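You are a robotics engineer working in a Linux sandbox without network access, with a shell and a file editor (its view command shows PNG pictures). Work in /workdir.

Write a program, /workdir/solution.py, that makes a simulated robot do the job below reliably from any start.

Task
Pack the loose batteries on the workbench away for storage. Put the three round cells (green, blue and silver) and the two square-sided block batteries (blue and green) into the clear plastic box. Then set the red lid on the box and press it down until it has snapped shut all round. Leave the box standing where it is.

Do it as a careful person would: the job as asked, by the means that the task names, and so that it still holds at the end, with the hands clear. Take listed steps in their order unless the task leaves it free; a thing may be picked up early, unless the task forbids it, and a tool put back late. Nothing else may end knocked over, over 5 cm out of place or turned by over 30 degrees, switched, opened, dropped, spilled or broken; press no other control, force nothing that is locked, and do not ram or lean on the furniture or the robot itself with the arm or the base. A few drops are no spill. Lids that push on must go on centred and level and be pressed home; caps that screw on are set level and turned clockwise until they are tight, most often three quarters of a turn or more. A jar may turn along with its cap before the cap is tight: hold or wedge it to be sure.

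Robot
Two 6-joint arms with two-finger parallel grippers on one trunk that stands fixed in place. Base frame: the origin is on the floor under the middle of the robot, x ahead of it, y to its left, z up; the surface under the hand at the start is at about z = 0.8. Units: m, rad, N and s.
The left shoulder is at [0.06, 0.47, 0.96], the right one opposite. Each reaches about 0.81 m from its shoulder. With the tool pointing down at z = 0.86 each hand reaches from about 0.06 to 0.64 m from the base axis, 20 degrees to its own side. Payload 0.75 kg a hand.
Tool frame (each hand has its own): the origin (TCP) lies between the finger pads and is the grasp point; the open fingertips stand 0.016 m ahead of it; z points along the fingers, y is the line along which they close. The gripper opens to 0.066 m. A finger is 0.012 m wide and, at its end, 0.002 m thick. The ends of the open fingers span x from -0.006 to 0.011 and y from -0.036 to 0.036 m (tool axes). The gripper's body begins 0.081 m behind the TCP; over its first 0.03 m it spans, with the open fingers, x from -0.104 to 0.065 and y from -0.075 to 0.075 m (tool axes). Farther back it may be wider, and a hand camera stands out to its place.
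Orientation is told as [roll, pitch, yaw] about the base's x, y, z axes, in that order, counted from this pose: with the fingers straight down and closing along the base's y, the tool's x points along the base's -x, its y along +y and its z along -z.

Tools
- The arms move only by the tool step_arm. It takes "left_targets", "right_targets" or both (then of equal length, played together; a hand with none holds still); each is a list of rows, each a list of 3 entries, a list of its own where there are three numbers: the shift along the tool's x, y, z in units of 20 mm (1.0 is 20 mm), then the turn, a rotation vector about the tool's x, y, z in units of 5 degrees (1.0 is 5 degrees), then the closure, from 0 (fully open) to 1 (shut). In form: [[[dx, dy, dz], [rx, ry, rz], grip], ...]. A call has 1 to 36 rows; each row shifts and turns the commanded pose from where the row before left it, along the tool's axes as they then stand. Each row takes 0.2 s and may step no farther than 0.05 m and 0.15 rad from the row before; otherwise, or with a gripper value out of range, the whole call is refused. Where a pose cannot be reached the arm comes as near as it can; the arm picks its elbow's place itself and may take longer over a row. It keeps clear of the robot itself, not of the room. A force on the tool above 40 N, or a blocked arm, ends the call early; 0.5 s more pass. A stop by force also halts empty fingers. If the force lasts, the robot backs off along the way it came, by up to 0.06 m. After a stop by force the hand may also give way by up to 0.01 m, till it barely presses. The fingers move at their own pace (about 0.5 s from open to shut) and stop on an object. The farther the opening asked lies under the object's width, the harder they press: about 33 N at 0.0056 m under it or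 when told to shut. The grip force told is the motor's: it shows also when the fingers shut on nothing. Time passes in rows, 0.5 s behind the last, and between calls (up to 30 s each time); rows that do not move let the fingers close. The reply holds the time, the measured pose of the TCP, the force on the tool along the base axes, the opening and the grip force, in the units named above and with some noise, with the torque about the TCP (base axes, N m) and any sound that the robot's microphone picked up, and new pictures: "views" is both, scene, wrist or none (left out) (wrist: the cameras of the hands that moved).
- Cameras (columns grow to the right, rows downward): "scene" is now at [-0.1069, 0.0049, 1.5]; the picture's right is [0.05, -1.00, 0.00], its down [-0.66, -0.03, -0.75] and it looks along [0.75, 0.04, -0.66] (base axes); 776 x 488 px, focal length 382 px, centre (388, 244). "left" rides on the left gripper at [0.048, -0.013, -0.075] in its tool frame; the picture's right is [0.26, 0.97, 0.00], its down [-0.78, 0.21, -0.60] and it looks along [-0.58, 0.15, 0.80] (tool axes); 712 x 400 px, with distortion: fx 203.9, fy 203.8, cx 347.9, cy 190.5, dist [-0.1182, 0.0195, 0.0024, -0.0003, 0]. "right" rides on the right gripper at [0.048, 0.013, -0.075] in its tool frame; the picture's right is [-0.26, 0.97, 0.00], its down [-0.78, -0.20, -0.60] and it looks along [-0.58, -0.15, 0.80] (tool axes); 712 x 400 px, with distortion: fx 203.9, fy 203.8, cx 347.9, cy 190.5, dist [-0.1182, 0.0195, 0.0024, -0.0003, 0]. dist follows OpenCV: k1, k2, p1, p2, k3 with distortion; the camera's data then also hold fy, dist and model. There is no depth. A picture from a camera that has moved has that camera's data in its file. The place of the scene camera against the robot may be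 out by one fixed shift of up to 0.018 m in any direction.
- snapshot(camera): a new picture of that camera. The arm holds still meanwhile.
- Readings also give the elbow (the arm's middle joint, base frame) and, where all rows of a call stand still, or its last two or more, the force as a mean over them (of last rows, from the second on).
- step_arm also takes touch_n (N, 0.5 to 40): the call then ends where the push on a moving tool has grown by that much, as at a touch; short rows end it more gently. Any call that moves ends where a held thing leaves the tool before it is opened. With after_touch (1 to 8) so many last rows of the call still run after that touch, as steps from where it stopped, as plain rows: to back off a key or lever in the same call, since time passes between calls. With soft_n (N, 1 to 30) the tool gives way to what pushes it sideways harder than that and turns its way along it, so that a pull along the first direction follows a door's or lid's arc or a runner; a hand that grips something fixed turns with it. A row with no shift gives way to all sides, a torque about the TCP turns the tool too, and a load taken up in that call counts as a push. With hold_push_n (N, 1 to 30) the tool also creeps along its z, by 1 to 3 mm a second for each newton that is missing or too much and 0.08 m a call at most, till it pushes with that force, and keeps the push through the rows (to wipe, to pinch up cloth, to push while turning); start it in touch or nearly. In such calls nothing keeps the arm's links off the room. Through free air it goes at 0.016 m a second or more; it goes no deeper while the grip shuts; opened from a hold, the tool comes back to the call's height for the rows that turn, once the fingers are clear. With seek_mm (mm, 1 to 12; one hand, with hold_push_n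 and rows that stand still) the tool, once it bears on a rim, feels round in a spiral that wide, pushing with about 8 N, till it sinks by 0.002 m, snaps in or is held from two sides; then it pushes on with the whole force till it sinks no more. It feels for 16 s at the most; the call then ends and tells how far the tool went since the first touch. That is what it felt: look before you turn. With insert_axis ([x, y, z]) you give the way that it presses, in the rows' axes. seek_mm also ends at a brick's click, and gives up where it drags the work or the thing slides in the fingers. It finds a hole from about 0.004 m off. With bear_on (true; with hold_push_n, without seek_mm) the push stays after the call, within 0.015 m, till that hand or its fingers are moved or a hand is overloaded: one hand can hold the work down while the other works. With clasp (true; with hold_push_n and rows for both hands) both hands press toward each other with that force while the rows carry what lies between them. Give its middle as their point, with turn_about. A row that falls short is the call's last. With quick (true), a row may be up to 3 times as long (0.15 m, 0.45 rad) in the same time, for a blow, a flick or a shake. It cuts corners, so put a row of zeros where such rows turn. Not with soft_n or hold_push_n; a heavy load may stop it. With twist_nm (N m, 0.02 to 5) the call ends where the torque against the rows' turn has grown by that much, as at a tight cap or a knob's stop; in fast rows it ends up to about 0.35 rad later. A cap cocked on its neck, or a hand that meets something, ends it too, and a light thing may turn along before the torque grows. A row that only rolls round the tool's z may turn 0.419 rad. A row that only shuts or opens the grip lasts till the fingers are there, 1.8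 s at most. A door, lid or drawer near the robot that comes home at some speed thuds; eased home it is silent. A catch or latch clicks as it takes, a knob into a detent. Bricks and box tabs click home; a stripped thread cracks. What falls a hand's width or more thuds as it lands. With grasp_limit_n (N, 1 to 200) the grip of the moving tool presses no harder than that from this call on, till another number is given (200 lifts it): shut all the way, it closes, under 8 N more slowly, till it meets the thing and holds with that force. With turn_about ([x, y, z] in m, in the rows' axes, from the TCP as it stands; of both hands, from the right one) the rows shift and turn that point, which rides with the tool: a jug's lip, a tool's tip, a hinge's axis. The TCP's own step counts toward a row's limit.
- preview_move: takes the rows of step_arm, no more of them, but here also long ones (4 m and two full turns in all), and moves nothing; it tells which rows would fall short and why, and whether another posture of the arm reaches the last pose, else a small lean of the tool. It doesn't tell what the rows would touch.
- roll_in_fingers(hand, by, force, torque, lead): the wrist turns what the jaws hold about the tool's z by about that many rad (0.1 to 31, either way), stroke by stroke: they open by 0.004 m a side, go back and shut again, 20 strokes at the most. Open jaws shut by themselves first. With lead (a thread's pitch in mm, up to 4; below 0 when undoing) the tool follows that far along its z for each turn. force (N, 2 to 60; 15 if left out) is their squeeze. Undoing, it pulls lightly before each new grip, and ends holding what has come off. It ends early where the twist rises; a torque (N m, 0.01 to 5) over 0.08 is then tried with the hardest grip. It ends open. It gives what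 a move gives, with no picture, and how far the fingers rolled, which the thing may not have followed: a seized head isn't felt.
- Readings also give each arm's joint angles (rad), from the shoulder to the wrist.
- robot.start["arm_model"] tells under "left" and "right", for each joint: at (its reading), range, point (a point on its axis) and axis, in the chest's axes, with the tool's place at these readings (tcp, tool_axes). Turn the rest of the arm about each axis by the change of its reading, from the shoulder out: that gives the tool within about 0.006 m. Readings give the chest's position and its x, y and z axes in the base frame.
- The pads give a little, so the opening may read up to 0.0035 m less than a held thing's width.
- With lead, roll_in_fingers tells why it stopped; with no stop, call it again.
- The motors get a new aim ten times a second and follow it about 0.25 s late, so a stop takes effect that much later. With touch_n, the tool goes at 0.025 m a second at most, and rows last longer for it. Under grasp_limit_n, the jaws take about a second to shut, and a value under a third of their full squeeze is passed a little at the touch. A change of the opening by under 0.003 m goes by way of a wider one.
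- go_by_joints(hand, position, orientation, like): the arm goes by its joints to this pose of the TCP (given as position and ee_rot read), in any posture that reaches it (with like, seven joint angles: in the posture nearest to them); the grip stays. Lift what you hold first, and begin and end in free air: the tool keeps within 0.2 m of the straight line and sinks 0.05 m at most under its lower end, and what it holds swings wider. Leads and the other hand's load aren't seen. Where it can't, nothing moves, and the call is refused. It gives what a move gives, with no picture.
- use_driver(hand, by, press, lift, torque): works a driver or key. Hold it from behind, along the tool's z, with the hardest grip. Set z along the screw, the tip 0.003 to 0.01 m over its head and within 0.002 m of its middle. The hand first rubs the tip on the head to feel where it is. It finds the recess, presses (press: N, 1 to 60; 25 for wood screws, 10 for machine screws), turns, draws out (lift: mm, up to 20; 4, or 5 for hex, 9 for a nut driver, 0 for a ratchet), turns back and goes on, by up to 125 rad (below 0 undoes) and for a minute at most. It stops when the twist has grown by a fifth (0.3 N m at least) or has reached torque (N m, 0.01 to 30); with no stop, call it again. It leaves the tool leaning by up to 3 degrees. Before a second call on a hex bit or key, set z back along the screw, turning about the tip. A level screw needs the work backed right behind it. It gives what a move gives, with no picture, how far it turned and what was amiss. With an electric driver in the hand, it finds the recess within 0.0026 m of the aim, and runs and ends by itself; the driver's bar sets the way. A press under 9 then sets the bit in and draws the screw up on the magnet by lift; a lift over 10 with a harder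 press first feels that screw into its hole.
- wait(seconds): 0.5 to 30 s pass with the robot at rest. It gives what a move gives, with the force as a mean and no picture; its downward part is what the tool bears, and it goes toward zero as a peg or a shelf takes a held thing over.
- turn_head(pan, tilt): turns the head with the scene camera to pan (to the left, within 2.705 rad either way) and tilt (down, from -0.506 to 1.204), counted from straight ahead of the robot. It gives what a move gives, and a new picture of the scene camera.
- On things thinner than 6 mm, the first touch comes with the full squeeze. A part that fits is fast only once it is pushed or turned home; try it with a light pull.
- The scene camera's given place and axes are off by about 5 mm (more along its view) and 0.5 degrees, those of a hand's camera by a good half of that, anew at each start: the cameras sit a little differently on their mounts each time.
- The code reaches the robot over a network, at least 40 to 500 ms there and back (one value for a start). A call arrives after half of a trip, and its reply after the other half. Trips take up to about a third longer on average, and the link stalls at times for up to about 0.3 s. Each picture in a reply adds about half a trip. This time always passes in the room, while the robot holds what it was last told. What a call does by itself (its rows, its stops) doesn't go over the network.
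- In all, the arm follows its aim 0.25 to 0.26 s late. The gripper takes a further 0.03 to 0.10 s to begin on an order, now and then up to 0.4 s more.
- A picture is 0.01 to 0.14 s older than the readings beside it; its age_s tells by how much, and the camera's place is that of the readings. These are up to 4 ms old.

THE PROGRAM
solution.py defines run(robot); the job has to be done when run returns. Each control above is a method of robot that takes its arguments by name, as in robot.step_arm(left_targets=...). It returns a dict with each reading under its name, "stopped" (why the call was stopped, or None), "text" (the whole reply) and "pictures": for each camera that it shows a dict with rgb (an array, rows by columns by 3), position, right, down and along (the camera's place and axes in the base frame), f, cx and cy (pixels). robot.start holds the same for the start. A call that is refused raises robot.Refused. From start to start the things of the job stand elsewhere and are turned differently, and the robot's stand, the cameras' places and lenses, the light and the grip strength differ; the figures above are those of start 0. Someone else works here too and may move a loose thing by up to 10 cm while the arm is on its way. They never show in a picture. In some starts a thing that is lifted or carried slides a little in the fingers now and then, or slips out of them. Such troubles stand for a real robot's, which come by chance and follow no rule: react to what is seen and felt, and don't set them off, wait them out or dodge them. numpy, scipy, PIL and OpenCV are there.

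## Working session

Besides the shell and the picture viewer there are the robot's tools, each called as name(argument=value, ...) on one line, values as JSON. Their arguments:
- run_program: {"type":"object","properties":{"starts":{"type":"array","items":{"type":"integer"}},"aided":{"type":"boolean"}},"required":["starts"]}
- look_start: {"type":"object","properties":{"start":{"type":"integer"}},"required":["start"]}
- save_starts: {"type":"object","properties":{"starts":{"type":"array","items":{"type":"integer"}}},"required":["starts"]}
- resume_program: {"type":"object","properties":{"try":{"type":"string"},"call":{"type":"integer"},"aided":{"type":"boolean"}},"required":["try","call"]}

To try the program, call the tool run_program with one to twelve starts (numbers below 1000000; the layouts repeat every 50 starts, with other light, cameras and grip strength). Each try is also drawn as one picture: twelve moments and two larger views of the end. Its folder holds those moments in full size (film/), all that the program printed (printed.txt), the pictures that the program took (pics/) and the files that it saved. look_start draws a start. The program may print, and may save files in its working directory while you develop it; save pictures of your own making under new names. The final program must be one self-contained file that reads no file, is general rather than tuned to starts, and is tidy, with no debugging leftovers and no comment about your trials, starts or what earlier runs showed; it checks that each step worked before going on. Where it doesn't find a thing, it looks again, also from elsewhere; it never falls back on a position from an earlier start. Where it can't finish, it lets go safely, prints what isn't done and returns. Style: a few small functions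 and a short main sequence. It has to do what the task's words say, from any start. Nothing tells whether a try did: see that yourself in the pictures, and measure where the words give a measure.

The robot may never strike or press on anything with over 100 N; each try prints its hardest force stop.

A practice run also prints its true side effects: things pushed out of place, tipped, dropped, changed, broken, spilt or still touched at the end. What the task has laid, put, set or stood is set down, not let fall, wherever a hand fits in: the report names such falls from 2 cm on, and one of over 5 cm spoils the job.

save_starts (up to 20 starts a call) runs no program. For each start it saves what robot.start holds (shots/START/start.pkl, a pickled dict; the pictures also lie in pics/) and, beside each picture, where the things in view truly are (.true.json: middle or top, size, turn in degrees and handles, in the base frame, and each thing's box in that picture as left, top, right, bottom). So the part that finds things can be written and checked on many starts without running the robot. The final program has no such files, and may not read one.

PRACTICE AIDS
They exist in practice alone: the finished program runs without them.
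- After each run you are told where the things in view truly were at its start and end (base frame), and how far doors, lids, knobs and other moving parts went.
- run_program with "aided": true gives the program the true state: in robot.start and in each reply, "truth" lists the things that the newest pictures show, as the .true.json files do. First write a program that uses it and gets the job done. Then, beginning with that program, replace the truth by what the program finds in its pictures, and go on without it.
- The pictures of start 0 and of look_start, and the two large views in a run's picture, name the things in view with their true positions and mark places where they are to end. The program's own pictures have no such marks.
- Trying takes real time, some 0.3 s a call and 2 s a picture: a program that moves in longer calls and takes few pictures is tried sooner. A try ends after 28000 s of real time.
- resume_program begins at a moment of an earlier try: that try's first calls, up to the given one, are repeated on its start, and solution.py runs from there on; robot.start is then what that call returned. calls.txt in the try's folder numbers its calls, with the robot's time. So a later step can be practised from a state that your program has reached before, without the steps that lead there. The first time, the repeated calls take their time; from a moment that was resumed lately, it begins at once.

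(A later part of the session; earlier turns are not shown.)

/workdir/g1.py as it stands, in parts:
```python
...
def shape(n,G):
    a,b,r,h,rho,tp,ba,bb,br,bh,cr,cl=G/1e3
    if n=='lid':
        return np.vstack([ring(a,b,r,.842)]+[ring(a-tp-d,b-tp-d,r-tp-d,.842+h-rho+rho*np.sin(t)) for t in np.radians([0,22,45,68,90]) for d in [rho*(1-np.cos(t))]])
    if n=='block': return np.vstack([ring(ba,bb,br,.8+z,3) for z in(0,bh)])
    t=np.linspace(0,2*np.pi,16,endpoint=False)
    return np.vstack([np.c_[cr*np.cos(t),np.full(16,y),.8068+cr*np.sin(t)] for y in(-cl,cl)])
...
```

```bash
cd /workdir && cat src/4_*.py
```

```text
# ---------------------------------------------------------------- sight

PIXEL = 1.5 * MM
CHANNELS = {"red": 0, "green": 1, "blue": 2}
ON_BENCH = np.array([0.02, 0.02, 1e-5, 1e-5, 1e-5, 0.3])


def ramp(value, zero, one):
    return np.clip((value - zero) / (one - zero), 0, 1)


def blur(image, sigma):
    return cv2.GaussianBlur(image, (0, 0), sigma)


def sample(image, uv):
    return cv2.remap(image, np.float32(uv), None, cv2.INTER_LINEAR)


def hues(rgb):
    """How far each pixel has each of the named colours, from 0 to 1."""
    high, low = rgb.max(-1), rgb.min(-1)
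    lead = (rgb - np.maximum(np.roll(rgb, 1, -1), np.roll(rgb, 2, -1))) / (high[..., None] + 0.1)
    grey = ramp((high - low) / (high + 0.3), 0.2, 0.1)
    return {"red": ramp(lead[..., 0], 0.21, 0.39), "green": ramp(lead[..., 1], 0.04, 0.16),
            "blue": ramp(lead[..., 2], 0.05, 0.17), "black": ramp(high, 0.7, 0.45) * grey,
            "pale": ramp(low, 0.4, 0.55) * grey}


def textures(rgb, seen):
    """The hues of a top view, with "silver" for pale print and "clear" for the faint shade of plastic."""
    maps = {name: hue * seen for name, hue in hues(rgb).items()}
    pale = cv2.erode(maps["pale"], np.ones((3, 3)))
    light = np.log(rgb.mean(-1) + 0.01)
    relief = (light - blur(light * pale, 1.5) / (blur(pale, 1.5) + 1e-4)) * pale
    maps["silver"] = ramp(blur(abs(relief), 1), 0.005, 0.038) * maps["pale"]
    maps["clear"] = -0.5 * np.tanh(relief / 0.01)
    return maps


class Head:
    """The head camera. `error` holds how far it sits from where it is told to be."""

    spread = np.r_[np.full(3, 0.01), np.full(3, 0.6 * DEG)]
    name = "scene"

    def __init__(self, picture):
        axes = np.c_[picture["right"], picture["down"], picture["along"]]
        self.told = pose(picture["position"], Rotation.from_matrix(axes).as_rotvec())
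        self.error = self.expected = np.zeros(6)


class View:
    """A picture of the head or of a hand, scaled so that the bench is white."""

    def __init__(self, eye, picture, blinds):
        self.eye, self.q = eye, getattr(eye, "q", None)
        self.focal, self.centre = [picture["f"], picture.get("fy", picture["f"])], [picture["cx"], picture["cy"]]
        self.lens = picture.get("dist", np.zeros(5))
        self.rgb = np.float32(picture["rgb"])
        self.free = np.pad(np.ones(np.subtract(self.rgb.shape[:2], 8), np.float32), 4)
        if self.q is not None:
            self.free[-45:] = 0
        for body in blinds:
            self.hide(body)
        bench, seen = self.top_view(WORK_AREA, 0.25)
        seen = (seen > 0.5) & (bench.min(-1) > 0.7 * bench.max(-1))
        bench = bench[seen] if seen.mean() > 0.05 else self.rgb.reshape(-1, 3)
        self.rgb /= np.median(bench[bench.min(1) >= 0.75 * np.percentile(bench.min(1), 90)], axis=0)

    def loosened(self):
        """A copy whose camera may be fitted anew, a little off its calibration."""
        view, eye = copy.copy(self), copy.copy(self.eye)
        view.eye, eye.expected, eye.spread = eye, eye.error, 0.025 * eye.spread
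        return view

    def camera(self, error=None):
        if self.q is None:
            return nudged(self.eye.told, self.eye.error if error is None else error)
        return self.eye.tool(self.q, error) @ self.eye.mount

    def pixels(self, points, frame=None):
        """Where points show; `frame` is the pose of their frame from the camera, if that is not the base."""
        x, y, z = np.moveaxis(carried(inv(self.camera()) if frame is None else frame, points), -1, 0)
        z = np.maximum(z, np.hypot(x, y) / 2.6 + 1e-9)
        x, y, (k1, k2, p1, p2, k3) = x / z, y / z, self.lens
        r = x * x + y * y
        gain = 1 + r * (k1 + r * (k2 + r * k3)) + 2 * (p1 * y + p2 * x)
        return np.stack([x * gain + p2 * r, y * gain + p1 * r], -1) * self.focal + self.centre

    def hide(self, corners):
        """Disregard what a convex body covers."""
        if carried(inv(self.camera()), corners)[:, 2].mean() < 0:
            return
        polygon = [np.int32(self.pixels(silhouette(corners, self.camera()[:3, 3], 0.02)[0]).round())]
        cv2.fillPoly(self.free, polygon, 0)
        cv2.polylines(self.free, polygon, True, 0, 7)

    def top_view(self, middle, reach):
        """The picture laid on a level plane round a point (rows along y, columns along x), and its visible part."""
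        steps = np.arange(-round(reach / PIXEL), round(reach / PIXEL) + 1) * PIXEL
        uv = self.pixels(middle + np.stack(np.meshgrid(steps, steps, 0), -1)[:, :, 0])
        return sample(self.rgb, uv), sample(self.free, uv)

    def trace(self, thing, frame):
        """Points on a thing's outline, their pixels, and the directions toward the lighter side."""
        points, ways = thing.outline(inv(frame)[:3, 3])
        uv = self.pixels(points, frame)
        normals = unit(self.pixels(points + 1e-5 * ways, frame) - uv)[:, ::-1] * [1, -1]
        seen = isinstance(thing, Fingers) | (sample(self.free, uv[None])[0] > 0.9)
        return points[seen], uv[seen], normals[seen]

    def edges(self, thing, frame, reach):
        """The traced outline, how far off (in pixels) each point's edge is, and whether that looks like the thing's."""
        points, uv, normals = self.trace(thing, frame)
        if not len(points):
            return points, normals, np.zeros(0), np.zeros(0, bool)
        steps = np.arange(-reach - 3, reach + 3.1, 0.5)
        strips = sample(self.rgb, uv[:, None] + normals[:, None] * steps[:, None])
        hue = hues(strips)
        coloured = thing.colour in CHANNELS
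        light = strips.mean(-1)
        if coloured:
            on_pale = hue["pale"][:, -4:].min(1, keepdims=True) > 0.5
            light = np.where(on_pale & (reach <= 3), strips.min(-1), 1.5 * (light - strips[..., CHANNELS[thing.colour]]))
        slope = 2 * gaussian_filter1d(light, 1.4, order=1, mode="nearest")
        i, k = np.arange(len(uv)), 6 + np.argmax((slope * np.exp(-0.5 * (steps / reach) ** 2))[:, 6:-6], axis=1)
        before, peak, after = slope[i, k - 1], slope[i, k], slope[i, k + 1]
        good = (peak >= before) & (peak >= after)
        if thing.colour == "clear":
            good &= (peak > 0.008) & (peak < 0.14) & (hue["pale"][i, k - 6] > 0.5) & (hue["pale"][i, k + 6] > 0.5)
        elif coloured:
            inner = sum(hue[colour][i, k - 4] for colour in thing.colours)
            good &= (peak > 0.035) & (inner > 0.5) & (hue[thing.colour][i, k + 5] < 0.5)
        else:
            good &= peak > 0.045
        return points, normals, steps[k] + 0.25 * (after - before) / np.maximum(2 * peak - before - after, 1e-3), good

    def support(self, thing):
        """How many points of a thing's outline lie on an edge, and how many are in sight."""
        _, _, offsets, good = self.edges(thing, inv(self.camera()) @ thing.pose, 2)
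        return np.array([(good & (abs(offsets) < 1.2)).sum(), len(good)])


def stencil(thing, colour, T, eye, middle, half):
    """Filter for a top view that answers to the outline of one coloured part of a thing."""
    points, ways = thing.part(colour, (inv(T) @ pose(eye))[:3, 3])
    rays = carried(T, np.array([points, points + 1e-5 * ways])) - eye
    flat, ahead = (eye - middle + rays * (middle[2] - eye[2]) / rays[..., 2:])[..., :2]
    right = unit(ahead - flat)[:, ::-1] * [1, -1]
    spots = np.vstack([flat + thing.grain * right, flat - thing.grain * right])
    x, y = np.exp(-1.4 * ((spots.T[..., None] - np.arange(-half, half + 1) * PIXEL) / thing.grain) ** 2)
    return np.float32(2 * (y.T * np.repeat([1, -1], len(flat))) @ x / (y.T @ x).sum())


def likeness(views, thing, colour, poses, span):
    """How well a part shows its colour in each pose, shifted by up to `span` pixels of the top view."""
    middle = poses[0, :3, 3] + thing.relief * Z
    half = int((norm(thing.corners, axis=1).max() + 0.025) / PIXEL)
    scores = sight = 0
    for view in views:
        rgb, seen = view.top_view(middle, (span + half) * PIXEL)
        texture, eye = textures(rgb, seen)[colour], view.camera()[:3, 3]
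        scores += np.array([cv2.matchTemplate(texture, stencil(thing, colour, T, eye, middle, half), cv2.TM_CCORR)
                            for T in poses])
        sight += blur(seen, half / 6)[half:-half, half:-half]
    return scores.clip(0) / np.maximum(sight, 1)


def match(views, thing, stance, near, reach):
    """Score and pose of the best likeness of a thing, in one of its stances, within reach of a point."""
    for span in (round(reach / PIXEL), 6):
        poses = pose([*near[:2], 0]) @ stance
        scores = np.prod([likeness(views, thing, colour, poses, span) for colour in thing.colours], axis=0)
        scores *= ramp(norm(np.indices(scores.shape[1:]) - span, axis=0), 1.1 * span, 0.7 * span)
        k, row, column = np.unravel_index(scores.argmax(), scores.shape)
        found = pose(np.array([column - span, row - span, 0]) * PIXEL) @ poses[k]
        near = found[:3, 3]
    return scores.max() ** (1 / len(thing.colours)), found


def best_step(terms, drift, spread, reach):
    """Robust least squares step that brings outlines onto their edges, held back by a prior."""
    J, offsets = (np.concatenate(part) for part in zip(*terms))
    step, scale = np.zeros(len(drift)), max(0.5, reach / 4)
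    for width in (2 * scale, scale, scale):
        weights = 1 / (width ** 2 + (offsets - J @ step) ** 2)
        step = np.linalg.solve(J.T @ (J * weights[:, None]) + np.diag(spread ** -2), J.T @ (weights * offsets) - drift / spread ** 2)
    return step


def edge_terms(view, thing, frame, variants, reach):
    """How the outline moves across its edges with each small variant of the frame, and how far it has to."""
    points, normals, offsets, good = view.edges(thing, frame, reach)
    moves = view.pixels(points[good], variants) - view.pixels(points[good], frame)
    return (moves * normals[good]).sum(-1).T / 1e-6, offsets[good]


def fit(views, things, eyes=(), spread=ON_BENCH, reaches=(5, 3, 2, 2)):
    """Adjust the poses of things, and the errors of the given eyes, to the edges in the views."""
    spreads = [spread] * len(things) + [eye.spread for eye in eyes]
    ends = np.cumsum([len(s) for s in spreads])
    slots = {unknown: slice(end - len(s), end) for unknown, s, end in zip([*things, *eyes], spreads, ends)}
    drift = np.concatenate([np.zeros(6 * len(things)), *(eye.error - eye.expected for eye in eyes)])
    for reach in reaches:
        terms = []
        for view in views:
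            back = inv(view.camera())
            backs = inv(view.camera(view.eye.error + 1e-6 * np.eye(len(view.eye.error))))
            for thing in things:
                variants = np.vstack([back @ nudged(thing.pose, 1e-6 * np.eye(6)), backs @ thing.pose])
                moves, offsets = edge_terms(view, thing, back @ thing.pose, variants, reach)
                J = np.zeros((len(offsets), len(drift)))
                J[:, slots[thing]] = moves[:, :6]
                if view.eye in eyes:
                    J[:, slots[view.eye]] = moves[:, 6:]
                terms.append((J, offsets))
        step = best_step(terms, drift, np.concatenate(spreads), reach)
        drift += step
        for thing in things:
            thing.pose = nudged(thing.pose, step[slots[thing]])
        for eye in eyes:
            eye.error = eye.error + step[slots[eye]]


def fit_mount(arm, views):
    """Find how the hand's camera sits from where it sees the open fingers."""
    fingers, drift = Fingers(arm.width), np.zeros(6)
    for reach in (22, 15, 10, 6, 4, 3, 2, 2):
        variants = inv(nudged(arm.mount, 1e-6 * np.eye(6)))
        terms = [edge_terms(view, fingers, inv(arm.mount), variants, reach) for view in views]
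        step = best_step(terms, drift, np.repeat([1.2 * MM, 0.15 * DEG], 3), reach)
        drift += step
        arm.mount = nudged(arm.mount, step)


def guess_errors(arm, views, things):
    """Search for a rough calibration that lays the coloured things on their colours."""
    random = np.random.default_rng(0)
    errors = random.normal(size=(1500, 9)) * (arm.spread + np.repeat([6 * MM, 0], [2, 7]))
    colours = [hues(view.rgb) for view in views]
    for width in (10, 8, 6, 5, 4, 3):
        scores = np.zeros(len(errors))
        for view, hue in zip(views, colours):
            backs = inv(view.camera(errors))
            for thing in things:
                points, _, normals = (part[::3] for part in view.trace(thing, inv(view.camera()) @ thing.pose))
                if len(points):
                    uv, image = view.pixels(points, backs @ thing.pose), blur(hue[thing.colour], width)
                    scores += (sample(image, uv - width * normals) - sample(image, uv + width * normals)).sum(1) / len(points) ** 0.5
        best = errors[np.argsort(scores)[-60:]]
        arm.error = best.mean(0)
        errors = random.multivariate_normal(arm.error, 1.3 * np.cov(best.T), 600)
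```

```bash
cd /workdir && ls runs/049_start204 runs/049_start204/film | head -40; grep -n -v '^mv' runs/049_start204/log.txt | head -80 | cut -c1-260; cat drv_full.py
```

```text
runs/049_start204:
band.txt
calls.txt
film
film.png
log.pkl
log.txt
pack.pkl
pics
printed.txt
rest.pkl
solution.py
survey.pkl

runs/049_start204/film:
00_0s.png
01_412s.png
02_767s.png
03_1233s.png
04_1601s.png
05_1870s.png
06_2011s.png
07_2234s.png
08_2501s.png
09_2681s.png
10_2713s.png
11_2817s.png
1:    mv 1 l [0.3306 0.5243 1.0565] e [ 0.9 -0.4  1.6] [-0.8 -0.5  0.1] q [ 0.21 -0.5   2.1  -0.02  1.2   0.01] F [9.0, -0.8, 6.8] w 0.0659 t 5.5
2:    mv 3 r [ 0.3294 -0.5254  1.0566] e [-0.3 -0.7  1.7] [ 1.1 -0.6  0.1] q [-0.22 -0.5   2.1   0.03  1.2  -0.03] F [4.5, -1.5, 2.3] w 0.0659 t 12.8
3:  loc 9 pic 2 red lid True 0.59 [ 0.4034 -0.1477  0.8499] yaw 89.4 tilt 0.0 ERR [-6.6 -7.7 -0.1] -0.6 tt 0 ['43/68'] 1.8s
4:  loc 9 pic 2 clear box True 0.49 [0.4053 0.0352 0.8298] yaw 153.8 tilt 0.0 ERR [-5.7 -8.8 -0.2] -0.2 tt 0 ['210/344'] 2.7s
5:  loc 9 pic 2 silver cell True 0.45 [0.3752 0.1912 0.8068] yaw 0.6 tilt 90.0 ERR [-4.8 -8.8 -0.2] 0.6 tt 90 ['14/18'] 1.9s
6:  loc 9 pic 2 blue cell True 0.55 [0.4351 0.191  0.8068] yaw 1.3 tilt 90.0 ERR [-4.9 -9.  -0.2] 1.3 tt 90 ['10/17'] 1.2s
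7:  loc 9 pic 2 green cell True 0.54 [0.4947 0.1912 0.8068] yaw -0.7 tilt 90.0 ERR [-5.3 -8.8 -0.2] -0.7 tt 90 ['10/17'] 0.9s
8:  loc 9 pic 2 blue block True 0.77 [0.5541 0.0726 0.8218] yaw 52.1 tilt 0.0 ERR [-6.9 -9.4 -2.2] 0.1 tt 0 ['13/17'] 0.5s
9:  loc 9 pic 2 green block True 0.78 [ 0.5457 -0.0697  0.8218] yaw 52.4 tilt 0.0 ERR [-8.3 -8.7 -2.2] 3.4 tt 0 ['16/17'] 0.5s
10:    mv 11 l [0.3079 0.0752 0.953 ] e [ 0.3  0.  -0.7] [-0.   0.3  0.1] q [-1.23  0.18  1.87  0.79  0.81 -2.99] F [1.8, -0.2, -3.8] w 0.0659 t 32.5
11:    mv 14 l [0.3421 0.0236 0.9762] e [-2.7 -0.9 -0.7] [-0.1  0.1 -0.2] q [-1.16  0.55  1.11  0.43  1.41 -2.49] F [-1.7, 2.0, -3.1] w 0.0659 t 37.9
12:    mv 17 l [0.3821 0.1706 0.9647] e [ 0.5 -1.1  0.5] [-0.  -0.1 -0.2] q [-0.54  0.05  2.   -0.78  0.72 -0.78] F [2.3, -1.3, 0.2] w 0.0659 t 43.8
13:    mv 20 l [0.4072 0.1204 0.9975] e [0.6 0.9 0.4] [ 0.2 -0.1  0.3] q [-0.79  0.35  1.31 -0.    1.31  0.02] F [3.1, -1.8, -1.6] w 0.0659 t 50.2
14:    mv 23 l [0.3439 0.1279 0.9701] e [0.5 2.  0. ] [-0.1 -0.1  0. ] q [-1.09  0.05  1.98  0.76  0.73  0.3 ] F [0.7, 1.0, -2.6] w 0.0659 t 55.2
15:    mv 26 l [0.3102 0.0226 0.9494] e [-1.1 -0.6 -1.1] [-0.2  0.1 -0. ] q [-1.38  0.58  1.37  0.98  1.38  1.22] F [-0.7, 6.0, -2.9] w 0.0659 t 60.2
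16:    mv 29 l [0.441  0.1784 0.9697] e [-1.9 -0.5 -0.4] [ 0.2 -0.2 -0.3] q [-0.44  0.19  1.8  -0.75  0.83  2.9 ] F [-5.9, 1.2, -3.6] w 0.0659 t 66.8
17:    mv 33 l [0.3284 0.5253 1.0546] e [-1.3  0.6 -0.3] [0.1 0.2 0.2] q [ 0.2 -0.5  2.1  0.   1.2 -0. ] F [1.7, 1.3, 1.2] w 0.0659 t 76.0
18:    mv 35 r [ 0.4491 -0.126   0.9711] e [-0.6 -0.4  1.5] [-0.  -0.1  0.1] q [ 0.53  0.3   1.63  0.71  0.85 -2.82] F [-2.9, -1.5, -2.1] w 0.0659 t 85.7
19:    mv 38 r [0.3087 0.0212 0.9483] e [-0.7 -0.2 -1.7] [0.  0.3 0. ] q [ 1.4   0.7   1.16 -0.98  1.4  -1.33] F [-0.7, -4.8, -2.8] w 0.0659 t 92.1
20:    mv 41 r [ 0.315  -0.0617  0.9499] e [-1.2  1.4 -2.1] [-0.1  0.   0.2] q [ 1.29  0.22  1.98 -1.3   0.75 -0.75] F [1.3, 6.1, -1.6] w 0.0659 t 97.7
21:    mv 44 r [ 0.4093 -0.0688  0.9974] e [-0.7 -0.1  0.9] [-0.2  0.   0.3] q [ 0.85  0.51  1.06  0.    1.4  -0.03] F [-11.4, -13.4, -9.0] w 0.0659 t 105.7
22:    mv 47 r [ 0.3884 -0.1219  0.9634] e [ 0.1  0.2 -0.3] [0.1 0.1 0.1] q [0.62 0.17 1.85 0.75 0.73 0.85] F [0.1, 0.1, -2.5] w 0.0659 t 111.7
23:    mv 50 r [ 0.4728 -0.1441  0.9506] e [-0.7 -0.5  0.6] [-0.4 -0.1  0. ] q [0.35 0.61 1.33 0.98 1.37 1.27] F [-11.5, -2.8, -3.1] w 0.0659 t 116.2
24:    mv 53 r [ 0.3095 -0.0315  0.9533] e [ 0.6 -1.   0.1] [ 0.1  0.2 -0.2] q [ 1.25  0.29  1.71 -0.76  0.82  2.91] F [0.5, 3.7, -0.5] w 0.0659 t 122.8
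25:    mv 57 r [ 0.3306 -0.5232  1.0538] e [ 0.9  1.5 -1.1] [0.2 0.1 0. ] q [-0.19 -0.5   2.1   0.    1.2   0.01] F [1.0, 0.6, -1.8] w 0.0659 t 132.4
26:  loc 59 pic 17 clear box True 0.40 [0.4136 0.0392 0.8298] yaw 154.1 tilt 0.0 ERR [ 2.6 -4.8 -0.2] 0.1 tt 0 ['219/344', '153/344', '176/317', '171/313', '156/277'] 8.9s
27:  loc 59 pic 17 silver cell True 0.43 [0.3831 0.1953 0.8068] yaw -0.2 tilt 90.0 ERR [ 3.1 -4.7 -0.2] -0.2 tt 90 ['13/18', '0/0', '30/48', '0/0', '0/0'] 4.0s
28:  loc 59 pic 17 blue cell True 0.49 [0.4433 0.1954 0.8068] yaw -0.0 tilt 90.0 ERR [ 3.3 -4.6 -0.2] -0.0 tt 90 ['9/17', '36/61', '30/45', '29/44', '16/25'] 2.9s
29:  loc 59 pic 17 green cell True 0.52 [0.5031 0.1952 0.8068] yaw -0.6 tilt 90.0 ERR [ 3.1 -4.8 -0.2] -0.6 tt 90 ['11/17', '35/55', '29/41', '22/40', '16/29'] 4.3s
30:  loc 59 pic 17 blue block True 0.79 [0.5644 0.0769 0.8219] yaw 49.7 tilt 0.0 ERR [ 3.4 -5.1 -2.1] -2.3 tt 0 ['14/17', '15/17', '33/48', '28/46', '31/43'] 1.9s
31:  loc 59 pic 17 green block True 0.42 [ 0.5568 -0.0658  0.8219] yaw 49.0 tilt 0.0 ERR [ 2.8 -4.8 -2.1] 0.0 tt 0 ['15/17', '32/44', '37/48', '38/47', '37/52'] 1.7s
32:STEP survey True 59 t 134.7
33:## box [0.411, 0.044, 0.83] 154.0 0 ('green ', [-12, -179, 7], 26, 90) ('blue r', [42, -153, 7], 26, 90) ('silver', [96, -127, 7], 26, 90) ('block0', [-118, -100, 24], 78, 0) ('block1', [-175, 32, 24], 75, 0) ('lid', [-80, 166, 50], -64, 0)
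34:#L survey [-79.8 165.8  20. ] dyaw -64.0 tilt 0 [0.842, 0.859] lid [0.41, -0.14, 0.85] -90.0 box [0.411, 0.044, 0.83] 154.0 0 dish [0.41, -0.14, 0.821]
35:    mv 60 l [0.3856 0.1923 0.8922] e [-0.5 -0.7 -0. ] [ 0.1 -0.1 -0.1] q [-0.71  0.34  1.69  0.03  1.13  0.91] F [-5.7, 5.3, -3.5] w 0.0659 t 157.1
36:  loc 64 pic 19 silver cell True 0.48 [0.3848 0.1969 0.8068] yaw 3.0 tilt 90.0 ERR [ 4.8 -3.1 -0.2] 3.0 tt 90 ['43/94', '10/16'] 1.8s
37:    mv 65 l [0.385  0.1927 0.8921] e [ 0.  -0.7 -0.1] [ 0.1 -0.  -0.1] q [-0.71  0.34  1.7   0.03  1.13  0.86] F [-3.0, 2.8, -2.8] w 0.0321 t 162.9
38:    mv 66 l [0.3862 0.1921 0.843 ] e [ 1.2 -1.3  0.7] [-0.1 -0.2  0.1] q [-0.71  0.42  1.75  0.03  0.99  0.86] F [7.0, -4.3, -1.3] w 0.0321 t 165.2
39:    mv 67 l [0.3838 0.1942 0.818 ] e [-1.2  0.8  0.7] [0.2 0.2 0. ] q [-0.71  0.46  1.78  0.03  0.93  0.86] F [-7.5, 6.1, -3.2] w 0.0321 t 167.0
40:    mv 68 l [0.384  0.194  0.8192] e [ 0.3 -0.2  1.2] [ 0.3 -0.1  0.1] q [-0.71  0.46  1.78  0.03  0.93  0.85] F [1.8, 0.6, 0.3] w 0.0134 t 169.6
41:    mv 69 l [0.3839 0.194  0.8194] e [-0.1 -0.   0.2] [0.  0.1 0. ] q [-0.71  0.46  1.77  0.03  0.94  0.85] F [-2.6, 2.3, -1.5] w 0.0127 t 171.3
42:    mv 70 l [0.3854 0.192  0.8473] e [ 0.4 -1.5  0. ] [-0.  -0.1 -0. ] q [-0.71  0.41  1.75  0.03  1.    0.85] F [3.1, -3.1, -0.9] w 0.0127 t 173.1
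43:    mv 71 l [0.4556 0.0188 0.8967] e [-1.4  1.4 -4.1] [0.5 0.5 0.1] q [-0.92  0.69  1.14  0.25  0.99  1.05] F [-7.2, 9.7, -5.2] w 0.0127 t 177.5
44:  loc 75 pic 21 clear box True 0.43 [0.417  0.0399 0.8298] yaw 154.1 tilt 0.0 ERR [ 6.  -4.1 -0.2] 0.1 tt 0 ['104/197', '114/206'] 5.1s
45:    mv 76 l [0.4563 0.0184 0.89  ] e [-0.8  1.1 -0.8] [0.3 0.2 0.2] q [-0.92  0.69  1.16  0.26  0.96  1.04] F [-6.7, 10.7, -5.2] w 0.0127 t 184.1
46:    mv 77 l [0.4578 0.0165 0.8399] e [ 0.7 -0.8 -1. ] [-0.1 -0.1 -0.1] q [-0.92  0.76  1.21  0.28  0.83  1.01] F [8.7, -12.2, -0.6] w 0.0127 t 186.3
47:    mv 78 l [0.4563 0.0184 0.8268] e [-0.8  1.1  0.9] [0.  0.  0.3] q [-0.92  0.77  1.23  0.29  0.81  0.99] F [-7.6, 11.8, -1.9] w 0.0127 t 187.9
48:    mv 79 l [0.4559 0.0178 0.8273] e [-0.3 -0.6  0.5] [ 0.1 -0.1 -0. ] q [-0.92  0.77  1.23  0.3   0.81  0.99] F [0.9, 0.4, -0.7] w 0.0188 t 190.0
49:    mv 80 l [0.4548 0.0172 0.9027] e [-1.2 -0.6  0.4] [-0.   0.  -0.1] q [-0.92  0.67  1.14  0.26  0.98  1.05] F [-0.5, 0.9, 0.1] w 0.0188 t 192.8
50:    mv 81 l [0.3982 0.0501 0.9482] e [-0.3 -1.5  1.2] [-0.2  0.1 -0.3] q [-0.95  0.61  1.05  0.18  1.42 -0.04] F [5.2, -7.3, 0.8] w 0.0657 t 196.0
51:  loc 85 pic 23 clear box True 0.57 [0.417  0.0394 0.8298] yaw 154.2 tilt 0.0 ERR [ 6.  -4.6 -0.2] 0.2 tt 0 ['252/338', '149/249'] 2.7s
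52:  loc 85 pic 23 silver cell True 0.46 [0.4609 0.0182 0.8068] yaw -19.8 tilt 90.0 ERR [ 6.9 -2.8 -4.2] 6.2 tt 90 ['24/64', '6/12'] 0.4s
53:    mv 86 l [0.4456 0.1959 0.8924] e [-0.3  0.7 -0.2] [ 0.  -0.3 -0.1] q [-0.57  0.43  1.56 -0.1   1.1   1.08] F [6.4, -2.4, -0.1] w 0.0657 t 204.5
54:  loc 90 pic 25 blue cell True 0.56 [0.4462 0.1935 0.8068] yaw -0.4 tilt 90.0 ERR [ 6.2 -6.5 -0.2] -0.4 tt 90 ['64/93', '10/17'] 0.5s
55:    mv 91 l [0.4458 0.1924 0.8932] e [-0.5  0.3  0.6] [ 0.  -0.1  0.1] q [-0.58  0.43  1.54 -0.1   1.12  1.1 ] F [3.0, -0.9, -0.4] w 0.0316 t 209.8
56:    mv 92 l [0.4455 0.1923 0.8442] e [-0.7  0.2  1.6] [-0.1 -0.1 -0.1] q [-0.58  0.51  1.6  -0.12  0.98  1.13] F [1.6, -2.3, -0.3] w 0.0316 t 212.1
57:    mv 93 l [0.4486 0.1914 0.8187] e [ 2.3 -0.8  1. ] [-0.1 -0.2  0.1] q [-0.58  0.56  1.61 -0.12  0.92  1.13] F [7.0, -4.3, 0.6] w 0.0316 t 213.9
58:    mv 94 l [0.4477 0.192  0.8176] e [ 1.5 -0.2  0. ] [-0.1 -0.2  0.2] q [-0.58  0.56  1.61 -0.12  0.92  1.13] F [8.0, -5.2, -0.8] w 0.0316 t 215.2
59:    mv 95 l [0.4476 0.1918 0.818 ] e [-0.1 -0.2  0.3] [-0.1  0.1 -0. ] q [-0.58  0.56  1.61 -0.12  0.92  1.14] F [-1.5, 0.1, 0.0] w 0.0134 t 217.8
60:    mv 96 l [0.4478 0.1918 0.818 ] e [0.2 0.  0. ] [-0.  -0.1  0. ] q [-0.58  0.56  1.61 -0.12  0.92  1.14] F [3.9, -2.2, 0.8] w 0.0127 t 219.5
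61:    mv 97 l [0.4466 0.1923 0.8473] e [ 0.3  0.2 -0.3] [-0.  -0.2  0. ] q [-0.58  0.5   1.59 -0.11  0.99  1.12] F [2.3, -1.1, -2.0] w 0.0127 t 221.3
62:    mv 98 l [0.4415 0.0268 0.8984] e [ 0.5  1.  -2.7] [0.1 0.2 0.3] q [-0.86  0.7   1.08  0.02  1.13  1.04] F [-2.0, 4.1, -3.3] w 0.0127 t 225.5
63:  loc 102 pic 27 clear box True 0.36 [0.4168 0.0396 0.8298] yaw 154.1 tilt 0.0 ERR [ 5.8 -4.4 -0.2] 0.1 tt 0 ['99/219', '140/240'] 2.2s
64:    mv 103 l [0.4417 0.0261 0.8928] e [0.9 0.1 1.7] [0.1 0.  0.3] q [-0.86  0.7   1.09  0.02  1.11  1.04] F [0.2, 0.6, -1.5] w 0.0127 t 232.1
65:    mv 104 l [0.4399 0.0267 0.8408] e [-0.8  0.8 -0.2] [0.1 0.1 0.2] q [-0.87  0.76  1.17  0.02  0.98  1.04] F [-5.4, 6.4, -3.7] w 0.0127 t 234.4
66:    mv 105 l [0.4404 0.0268 0.8255] e [-0.4  0.9 -0.6] [0.3 0.1 0.2] q [-0.87  0.78  1.18  0.03  0.95  1.04] F [5.7, -5.1, -1.2] w 0.0127 t 236.1
67:    mv 106 l [0.4399 0.0273 0.8252] e [-0.4  0.5 -0.3] [ 0.2  0.1 -0. ] q [-0.87  0.78  1.18  0.03  0.95  1.04] F [-3.4, 5.7, -3.4] w 0.0188 t 238.2
68:    mv 107 l [0.4398 0.0267 0.9002] e [-0.2 -0.6  0.1] [ 0.  -0.  -0.2] q [-0.87  0.69  1.08  0.03  1.14  1.04] F [3.3, -2.8, -0.2] w 0.0188 t 241.0
69:    mv 108 l [0.3979 0.051  0.9485] e [-0.3 -0.3  1.5] [-0.2 -0.2 -0. ] q [-0.96  0.61  1.06  0.19  1.41 -0.05] F [-5.0, 7.3, -4.4] w 0.0657 t 244.2
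70:  loc 112 pic 29 clear box True 0.57 [0.4172 0.0396 0.8298] yaw 154.2 tilt 0.0 ERR [ 6.2 -4.4 -0.2] 0.2 tt 0 ['256/338', '137/248'] 1.8s
71:  loc 112 pic 29 silver cell True 0.45 [0.4615 0.0198 0.8068] yaw -13.5 tilt 90.0 ERR [ 3.5 -1.2 -4.2] 13.5 tt 90 ['26/64', '5/12'] 0.4s
72:  loc 112 pic 29 blue cell True 0.47 [0.4465 0.0303 0.8068] yaw -12.8 tilt 90.0 ERR [ 6.5 -3.7 -4.2] 2.2 tt 90 ['38/67', '10/17'] 0.4s
73:    mv 113 l [0.5058 0.1916 0.8924] e [-0.9 -1.5  0.1] [ 0.  -0.1  0. ] q [-0.56  0.66  1.15  0.03  1.35  1.06] F [3.0, -2.9, 0.0] w 0.0657 t 252.9
74:  loc 117 pic 31 green cell True 0.55 [0.5062 0.1951 0.8068] yaw -0.7 tilt 90.0 ERR [ 6.2 -4.9 -0.2] -0.7 tt 90 ['69/94', '13/17'] 0.4s
75:    mv 118 l [0.506  0.1916 0.892 ] e [-0.1 -0.  -0.3] [ 0.  -0.1  0.1] q [-0.56  0.66  1.14  0.03  1.36  1.07] F [-11.3, 7.9, -4.2] w 0.0316 t 258.1
76:    mv 119 l [0.5067 0.1914 0.8422] e [ 0.5 -0.2 -0.1] [-0.1 -0.1  0.2] q [-0.56  0.72  1.21  0.03  1.23  1.07] F [2.4, -1.9, -1.0] w 0.0316 t 260.2
77:    mv 120 l [0.5066 0.1915 0.8167] e [ 0.4 -0.1 -0.6] [-0.   0.   0.1] q [-0.56  0.76  1.23  0.03  1.17  1.07] F [1.0, -1.1, -2.1] w 0.0316 t 262.0
78:    mv 121 l [0.5068 0.1914 0.817 ] e [ 0.2 -0.1  0.3] [-0.  -0.1 -0. ] q [-0.56  0.76  1.23  0.03  1.17  1.07] F [1.0, -1.5, 0.5] w 0.0134 t 264.5
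79:    mv 122 l [0.5068 0.1914 0.8171] e [-0.   0.   0.1] [-0. -0. -0.] q [-0.56  0.76  1.23  0.03  1.17  1.07] F [0.4, -0.6, -1.3] w 0.0127 t 266.3
80:    mv 123 l [0.5064 0.1918 0.8474] e [0.3 0.2 0.1] [0.1 0.  0.1] q [-0.56  0.71  1.21  0.03  1.24  1.07] F [-1.9, 0.7, -2.5] w 0.0127 t 268.2
import sys,os,glob
sys.path.insert(0,'/workdir')
import sol
from rec import *
def hook(robot):
    rec=Rec(robot);watch(sol,rec)
    oi=sol.Rig.__init__
    def init(self,r): oi(self,r);rec.rig=self
    sol.Rig.__init__=init
    old=sol.Arm.follow
    def follow(self,*a,**k):
        old(self,*a,**k);lid=rec.rig.lid
        if rec.T and lid.pose is not None and self.tool()[2,2]>-.8 and np.linalg.norm(self.tool()[:3,3]-lid.pose[:3,3])<0.11 and abs(self.tool()[2,3]-lid.pose[2,3])<.03:
            rec.snapshot(camera=self.name);lidrel(rec)
    sol.Arm.follow=follow
    of=sol.fit
    def fit(views,things,*a,**k):
        p=things[0].pose;of(views,things,*a,**k);t=things[0];g=sol.gap(p,t.pose)
        if 'spread' in k: log('  fit',rec.n,'pic',rec.np-1,t.name,'by',(g[:3]*1e3).round(1),np.degrees(g[3:]).round(1),describe(sol,rec,t),['%d/%d'%tuple(v.support(t)) for v in views])
    sol.fit=fit
    ol=sol.fit_lid
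    def fit_lid(views,t,pivot):
        p=t.pose
        try: ol(views,t,pivot)
        finally: g=sol.gap(p,t.pose);log('  fit',rec.n,'pic',rec.np-1,t.name,'by',(g[:3]*1e3).round(0),np.degrees(g[3:]).round(0),describe(sol,rec,t),'s%.2f'%rec.sup)
    sol.fit_lid=fit_lid
    oc=sol.confirm
    def confirm(views,t):
        rec.sup=sol.support(views,t);log('  conf',rec.n,t.name,'%.2f'%sol.support(views,t),['%d/%d'%tuple(v.support(t)) for v in views]);oc(views,t)
    sol.confirm=confirm
    def pr(*a): log('PRINT',rec.n,*a);print(*a)
    sol.print=pr
    oa=sol.attempt
    def attempt(rig,step,n):
        ok=oa(rig,step,n);log('STEP',step.__name__,ok,rec.n,'t',rec.last['time']);inbox(rec)
        if rec.T: lidrel(rec,step.__name__)
        pickle.dump(state(rig),open(step.__name__+'.pkl','wb'));return ok
    sol.attempt=attempt
    return rec
def resume(robot,run,name):
    rec=hook(robot);rig=sol.Rig(rec);restore(sol,rig,pickle.load(open(f'/workdir/runs/{run}/{name}.pkl','rb')));rec.snapshot(camera='scene');return rec,rig
def run(robot): sol.run(hook(robot))
def resume_at(robot,run,call):
    rec=hook(robot);rig=sol.Rig(rec);st=None
    with open(f'/workdir/runs/{run}/log.pkl','rb') as f:
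        while True:
            try: l=pickle.load(f)
            except EOFError: break
            if l['n']>call: break
            st=l['state']
    restore(sol,rig,st);rec.snapshot(camera='scene');log('STEP pack');return rec,rig
```

```bash
cd /workdir && awk '{ if (($1=="mv"||$1=="loc"||$1=="PRINT") && $2>=150 && $2<=190) print }' runs/049_start204/log.txt | cut -c1-200; sed -n 175,190p runs/049_start204/calls.txt | cut -c1-220
```

```text
    mv 150 l [0.5656 0.0781 0.8394] e [-0.1 -0.4  0.6] [-0.2  0.1  0.2] q [-0.66  0.87  0.99  0.02  0.88  0.05] F [-8.8, 4.8, -0.8] w 0.026 t 320.1
    mv 151 l [0.5659 0.0781 0.8397] e [0.3 0.  0.3] [-0. -0.  0.] q [-0.66  0.87  0.99  0.02  0.88  0.05] F [-5.2, 4.2, -0.1] w 0.0253 t 321.9
    mv 152 l [0.5649 0.0788 0.8681] e [-0.3 -0.4 -2.4] [-0.   0.1 -0. ] q [-0.66  0.84  0.96  0.02  0.95  0.06] F [6.1, -5.3, -2.2] w 0.0253 t 324.3
    mv 153 l [0.3849 0.0447 0.9201] e [ 1.5  0.4 -2.5] [ 0.1 -0.2 -0.1] q [-0.78  0.57  1.27 -0.4   1.22  1.42] F [-2.2, 1.7, -3.4] w 0.0253 t 329.2
  loc 157 pic 39 clear box True 0.43 [0.4174 0.0398 0.8298] yaw 154.3 tilt 0.0 ERR [ 6.4 -4.2 -0.2] 0.3 tt 0 ['108/289', '146/257'] 1.4s
    mv 158 l [0.3848 0.0447 0.9124] e [ 1.1  0.2 -0.3] [-0.1 -0.3 -0.2] q [-0.78  0.57  1.29 -0.4   1.19  1.43] F [3.0, -3.2, -1.4] w 0.0253 t 335.2
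    mv 159 l [0.3833 0.0459 0.8627] e [-0.4  1.3  0. ] [ 0.1 -0.2  0.2] q [-0.78  0.63  1.37 -0.43  1.07  1.48] F [-7.2, 7.7, -3.5] w 0.0253 t 337.4
    mv 160 l [0.3847 0.0405 0.8608] e [ 1.  -4.1 13.1] [-1.3 -0.5  0.3] q [-0.78  0.64  1.37 -0.45  1.05  1.5 ] F [-5.3, 5.1, 7.5] w 0.0253 t 338.9
    mv 161 l [0.3849 0.0403 0.8608] e [ 1.2 -4.2 13.1] [-1.4 -0.6  0.3] q [-0.78  0.64  1.37 -0.45  1.05  1.5 ] F [-8.6, 7.8, 4.7] w 0.0253 t 340.5
    mv 162 l [0.3858 0.0405 0.8602] e [ 0.9  0.1 -0.6] [ 0.2 -0.4 -0.1] q [-0.78  0.64  1.37 -0.45  1.04  1.5 ] F [1.7, -2.8, -0.5] w 0.0314 t 342.6
    mv 163 l [0.3857 0.041  0.9358] e [-0.2  0.6  0.7] [-0.1 -0.5 -0. ] q [-0.78  0.54  1.27 -0.4   1.21  1.41] F [-4.0, 2.9, -1.1] w 0.0314 t 345.5
    mv 164 l [0.3979 0.0512 0.9447] e [-0.9 -0.2 -2.4] [ 0.1  0.1 -0. ] q [-0.95  0.61  1.07  0.19  1.41 -0.05] F [-2.8, 4.0, -4.4] w 0.0659 t 349.1
  loc 168 pic 41 clear box True 0.51 [0.4174 0.0393 0.8298] yaw 154.3 tilt 0.0 ERR [ 5.4 -4.7 -0.2] 0.3 tt 0 ['234/336', '133/245'] 1.5s
  loc 168 pic 41 silver cell True 0.49 [0.4652 0.0178 0.8068] yaw -18.7 tilt 90.0 ERR [ 6.2 -3.2 -4.2] 6.3 tt 90 ['29/64', '4/10'] 0.3s
  loc 168 pic 41 blue cell True 0.53 [0.4572 0.0262 0.8068] yaw -29.7 tilt 90.0 ERR [ 9.2 -5.8 -4.2] -4.7 tt 90 ['33/66', '7/10'] 0.3s
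  loc 168 pic 41 green cell True 0.54 [0.4264 0.0332 0.8068] yaw 162.8 tilt 90.0 ERR [ 6.4 -5.8 -4.2] -2.2 tt 90 ['50/70', '4/18'] 0.3s
  loc 168 pic 41 blue block True 0.66 [0.3859 0.0372 0.8219] yaw 155.1 tilt 0.0 ERR [ 6.9 -5.8 -6.1] 0.1 tt 0 ['41/66', '5/18'] 0.2s
    mv 169 l [0.3336 0.5198 1.0588] e [-1.  -0.4 -0.1] [-0.1 -0.3 -0.2] q [ 0.2  -0.51  2.11 -0.01  1.2   0.01] F [3.1, -0.5, -2.3] w 0.0659 t 361.0
    mv 170 r [ 0.5563 -0.0694  0.9138] e [-0.5 -0.3 -1.2] [-0.1  0.1  0.3] q [ 0.64  0.72  1.06  0.2   0.84 -0.24] F [1.3, 1.6, -0.9] w 0.0659 t 367.1
  loc 174 pic 43 green block True 0.76 [ 0.561  -0.0667  0.8218] yaw 48.4 tilt 0.0 ERR [ 7.  -5.7 -2.2] -0.6 tt 0 ['50/94', '10/14'] 0.2s
    mv 175 r [ 0.5569 -0.0702  0.9151] e [-0.8  0.3  0.1] [ 0.1 -0.1  0.2] q [ 0.64  0.71  1.07  0.18  0.83 -0.21] F [-2.5, -1.7, -2.1] w 0.035 t 371.9
    mv 176 r [ 0.5578 -0.0715  0.8628] e [ 0.1 -1.  -2.1] [-0.1  0.2 -0. ] q [ 0.64  0.77  1.14  0.2   0.71 -0.24] F [0.8, -1.1, -1.7] w 0.035 t 374.3
    mv 177 r [ 0.5574 -0.0715  0.8632] e [-0.3 -1.  -1.7] [-0.3  0.1 -0. ] q [ 0.64  0.77  1.14  0.19  0.71 -0.23] F [3.6, 2.0, -1.3] w 0.035 t 375.6
    mv 178 r [ 0.5566 -0.0706  0.8638] e [-1.1 -0.1 -1.1] [-0.   0.4  0. ] q [ 0.64  0.77  1.14  0.2   0.71 -0.24] F [-1.1, -1.8, -0.8] w 0.035 t 377.0
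    mv 179 r [ 0.5582 -0.0706  0.838 ] e [ 0.5 -0.1 -1.9] [-0.1  0.1 -0.1] q [ 0.64  0.81  1.15  0.21  0.65 -0.25] F [-9.0, -6.4, -3.1] w 0.035 t 378.7
    mv 180 r [ 0.5584 -0.0706  0.8389] e [ 0.2 -0.   0.9] [-0.2 -0.1  0.2] q [ 0.64  0.81  1.15  0.21  0.65 -0.25] F [-0.6, -1.6, 0.2] w 0.0169 t 381.3
    mv 181 r [ 0.5583 -0.0703  0.8392] e [-0.1  0.3  0.3] [0.2 0.1 0. ] q [ 0.64  0.81  1.15  0.21  0.65 -0.25] F [0.3, 1.3, -0.3] w 0.0164 t 383.0
    mv 182 r [ 0.5583 -0.0707  0.8691] e [ 0.6 -0.3 -0.9] [-0.2 -0.1  0.1] q [ 0.64  0.77  1.13  0.19  0.72 -0.23] F [6.2, 5.1, -1.5] w 0.0164 t 385.0
    mv 183 r [0.3786 0.0663 0.9222] e [-1.4 -0.2 -0. ] [-0.1 -0.1 -0. ] q [ 0.92  0.74  1.    0.45  1.03 -0.81] F [2.3, 3.6, -1.0] w 0.0164 t 388.4
  loc 187 pic 45 clear box False 0.07 [0.4174 0.0393 0.8298] yaw 154.3 tilt 0.0 ERR [147.4 -45.7 769.8] -34.7 tt 157 ['6/197', '13/157'] 1.4s
    mv 188 r [ 0.3273 -0.529   1.0531] e [ 0.7  0.1 -0.2] [-0.2 -0.1  0.1] q [-0.2 -0.5  2.1 -0.   1.2  0. ] F [2.4, -0.1, 0.6] w 0.0164 t 399.3
    mv 189 l [0.3847 0.0614 0.9549] e [-0.3  2.7  0.9] [-0.   0.   0.2] q [-0.96  0.54  1.15  0.19  1.4  -0.07] F [1.3, -3.1, 2.0] w 0.0659 t 405.3
175 371.9 s step_arm
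176 374.3 s step_arm
177 375.6 s step_arm
178 377.0 s step_arm
179 378.7 s step_arm
180 381.3 s step_arm
181 383.0 s step_arm
182 385.0 s step_arm
183 388.4 s step_arm
184 389.6 s wait
185 389.9 s snapshot
186 391.2 s wait
187 391.5 s snapshot
188 399.3 s step_arm
189 405.3 s step_arm
190 406.6 s wait
```

```bash
cd /workdir && ls runs/049_start204/pics | sed -n 80,100p; cat rec.py | head -120; cat grips.py
```

```text
1065_left.png
1068_left.json
1068_left.png
1072_right.json
1072_right.png
1075_right.json
1075_right.png
1079_scene.json
1079_scene.png
107_scene.json
107_scene.png
1082_right.json
1082_right.png
1084_scene.json
1084_scene.png
1096_right.json
1096_right.png
1098_scene.json
1098_scene.png
1102_left.json
1102_left.png
"""Development wrapper: logs every call, reading, picture and truth."""
import pickle,builtins,traceback,time,numpy as np
np.set_printoptions(precision=4,suppress=True,linewidth=200)
def log(*a):
    with open('log.txt','a') as f: builtins.print(*a,file=f)
class Rec:
    def __init__(s,robot):
        s.robot=robot;s.rig=None;s.start=robot.start;s.Refused=robot.Refused;s.n=0;s.np=0;s.last={k:v for k,v in robot.start.items() if k!='pictures'};s.T={};s.truth(robot.start);s.f=open('log.pkl','wb')
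    def truth(s,r):
        for t in r.get('truth') or []:
            n=t['name']
            if 'block' in n:
                c=[k for k in s.T if 'block' in k];d=[np.linalg.norm(np.subtract(s.T[k]['centre'],t['centre'])) for k in c]
                n=c[int(np.argmin(d))] if len(c)==2 or (c and d[0]<0.01) else 'block%d'%len(c)
            s.T[n]=t
    def __getattr__(s,name):
        def call(**k):
            r=getattr(s.robot,name)(**k);s.n+=1;s.truth(r)
            if 'left_position' in r: s.last={a:v for a,v in r.items() if a!='pictures'}
            extra=[l for l in r.get('text','').split('\n') if l and not l.startswith(('time','left_','right_','chest','head','left joints','right joints'))]
            if name=='step_arm' and (extra or r.get('stopped')): log('  !',s.n,name,r.get('stopped'),extra)
            for c,p in (r.get('pictures') or {}).items():
                pickle.dump(dict(cam=c,pic=p,r=s.last,T=dict(s.T),n=s.n,state=state(s.rig) if s.rig else None),s.f);s.f.flush();s.np+=1
            return r
        return call
def load(path):
    out=[]
    with open(path,'rb') as f:
        while True:
            try: out.append(pickle.load(f))
            except EOFError: return out
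def watch(sol,rec):
    old=sol.Arm.follow
    def follow(self,path,free=True,pause=1,**k):
        q0=self.q.copy();L=self.learnt.copy()
        try: old(self,path,free,pause,**k)
        finally:
            e=sol.gap(self.tool(path[-1]),self.tool())
            log('    mv',rec.n,self.name[0],self.tool()[:3,3],'e',(e[:3]*1e3).round(1),np.degrees(e[3:]).round(1),'q',self.q.round(2),'F',rec.last[self.name+'_contact_force'],'w',self.width,'t',rec.last['time'])
            if free:
                with open('band.txt','a') as f: builtins.print(self.side,*path[-1],*((path[-1]-[q0,*path][-2])*len(path)),*(self.q-path[-1]),*L.ravel(),len(path),file=f)
    sol.Arm.follow=follow
    oldl=sol.locate;oldm=sol.match
    def match(*a):
        s,p=oldm(*a);rec.score=max(s,rec.score);return s,p
    def locate(views,thing,*a,**k):
        rec.score=0;t0=time.time();ok=oldl(views,thing,*a,**k)
        log('  loc',rec.n,'pic',rec.np-1,thing.name,ok,'%.2f'%rec.score,describe(sol,rec,thing),['%d/%d'%tuple(v.support(thing)) for v in views] if thing.pose is not None else '','%.1fs'%(time.time()-t0));return ok
    sol.locate=locate;sol.match=match
def true_thing(rec,t):
    n={'Lid':'lid','Box':'clear spares box','Dish':'steel parts dish','Cell':t.colour+' rechargeable cell'}.get(type(t).__name__)
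    c=[v for k,v in rec.T.items() if (k==n if n else 'block' in k)]
    return min(c,key=lambda v:np.linalg.norm(v['centre']-t.pose[:3,3])) if c else None
def describe(sol,rec,t):
    if t.pose is None: return 'none'
    cell=isinstance(t,sol.Cell);v=t.pose[:3,2*cell];y=np.degrees(np.arctan2(v[1],v[0]))+90*cell;tr=true_thing(rec,t)
    s='%s yaw %.1f tilt %.1f'%(t.pose[:3,3].round(4),y,np.degrees(np.arccos(np.clip(t.pose[2,2],-1,1))))
    return s+(' ERR %s %.1f tt %s'%(((t.pose[:3,3]-tr['centre'])*1e3).round(1),(y-tr.get('yaw',0)+90)%180-90,tr.get('tilt')) if tr else '')
def inbox(rec):
    if 'clear spares box' not in rec.T: return
    b=rec.T['clear spares box'];a=np.radians(b['yaw']);R=np.array([[np.cos(a),np.sin(a),0],[-np.sin(a),np.cos(a),0],[0,0,1]])
    log('## box',b['centre'],b['yaw'],b.get('tilt'),*[(k[:6],(R@np.subtract(t['centre'],[*b['centre'][:2],.8])*1e3).round().astype(int).tolist(),int((t.get('yaw',0)-b['yaw']+90)%180-90),t.get('tilt')) for k,t in rec.T.items() if 'cell' in k or 'block' in k or k=='lid'])

def state(rig):
    return dict(arms=[dict(error=a.error.copy(),mount=a.mount.copy(),learnt=a.learnt.copy(),opening=a.opening,command=a.command,command_q=a.command_q,hold=a.hold,held=a.held.name if a.held else None) for a in rig.arms],head=(rig.head.told,rig.head.error.copy()) if getattr(rig,'head',None) else None,things={t.name:t.pose for t in (rig.lid,rig.dish,rig.box,*rig.batteries)})
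def restore(sol,rig,st):
    for t in (rig.lid,rig.dish,rig.box,*rig.batteries): t.pose=st['things'][t.name]
    for a,d in zip(rig.arms,st['arms']):
        a.__dict__.update(d);a.held={t.name:t for t in (rig.lid,rig.dish,rig.box,*rig.batteries)}.get(d['held'])
    if st['head']: rig.head=object.__new__(sol.Head) if getattr(rig,'head',None) is None else rig.head;rig.head.told,rig.head.error=st['head']
def lidrel(rec,tag=''):
    if 'lid' not in rec.T or 'clear spares box' not in rec.T: return
    b,t=rec.T['clear spares box'],rec.T['lid'];a=np.radians(b['yaw']);R=np.array([[np.cos(a),np.sin(a),0],[-np.sin(a),np.cos(a),0],[0,0,1]])
    log('#L',tag,(R@np.subtract(t['centre'],b['centre'])*1e3).round(1),'dyaw',(t['yaw']-b['yaw']+90)%180-90,'tilt',t['tilt'],t['foot_top_z'],'lid',t['centre'],t['yaw'],'box',b['centre'],b['yaw'],b['tilt'],'dish',rec.T.get('steel parts dish',{}).get('centre'))
import sys,cv2,numpy as np
from rec import load
L=load(f'runs/{sys.argv[1]}/log.pkl');ims=[]
for n in map(int,sys.argv[2:]):
    l=next(l for l in L if l['n']>=n and l['cam']!='scene');im=l['pic']['rgb'][...,::-1]
    im=im[80:220,260:420] if l['cam']=='right' else im[80:220,280:440]
    im=(255*(im/255.)**.6).astype(np.uint8)
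    im=cv2.resize(im,None,fx=3,fy=3,interpolation=cv2.INTER_CUBIC);cv2.putText(im,str(n),(4,20),0,.7,(0,255,255),2);ims.append(im)
while len(ims)%4: ims.append(0*ims[0])
cv2.imwrite('v/m.png',np.vstack([np.hstack(ims[i:i+4]) for i in range(0,len(ims),4)]))
```

```bash
cd /workdir && cat > mont.py <<'E'
import sys,cv2,numpy as np
ims=[cv2.imread(f'runs/{sys.argv[1]}/pics/{n}.png') for n in sys.argv[2:]]
ims=[cv2.resize(i,(776,488 if i.shape[1]==776 else 436)) for i in ims]
ims=[np.pad(i,((0,488-i.shape[0]),(0,0),(0,0))) for i in ims]
for i,n in zip(ims,sys.argv[2:]): cv2.putText(i,n,(4,20),0,.7,(0,255,255),2)
if len(ims)%2: ims.append(0*ims[0])
cv2.imwrite('v/m.png',np.vstack([np.hstack(ims[i:i+2]) for i in range(0,len(ims),2)]))
E
ls runs/049_start204/pics | grep -E '^1[6-9][0-9]_.*png'; python3 mont.py 049_start204 172_right 174_scene 185_right 187_scene
```

```text
163_left.png
165_scene.png
168_left.png
170_scene.png
182_left.png
184_scene.png
194_left.png
196_scene.png[ WARN:0@0.020] global loadsave.cpp:275 findDecoder imread_('runs/049_start204/pics/172_right.png'): can't open/read file: check file path/integrity
[ WARN:0@0.020] global loadsave.cpp:275 findDecoder imread_('runs/049_start204/pics/174_scene.png'): can't open/read file: check file path/integrity
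[ WARN:0@0.020] global loadsave.cpp:275 findDecoder imread_('runs/049_start204/pics/185_right.png'): can't open/read file: check file path/integrity
[ WARN:0@0.020] global loadsave.cpp:275 findDecoder imread_('runs/049_start204/pics/187_scene.png'): can't open/read file: check file path/integrity
Traceback (most recent call last):
  File "/workdir/mont.py", line 3, in <module>
    ims=[cv2.resize(i,(776,488 if i.shape[1]==776 else 436)) for i in ims]
                                  ^^^^^^^
AttributeError: 'NoneType' object has no attribute 'shape'
```

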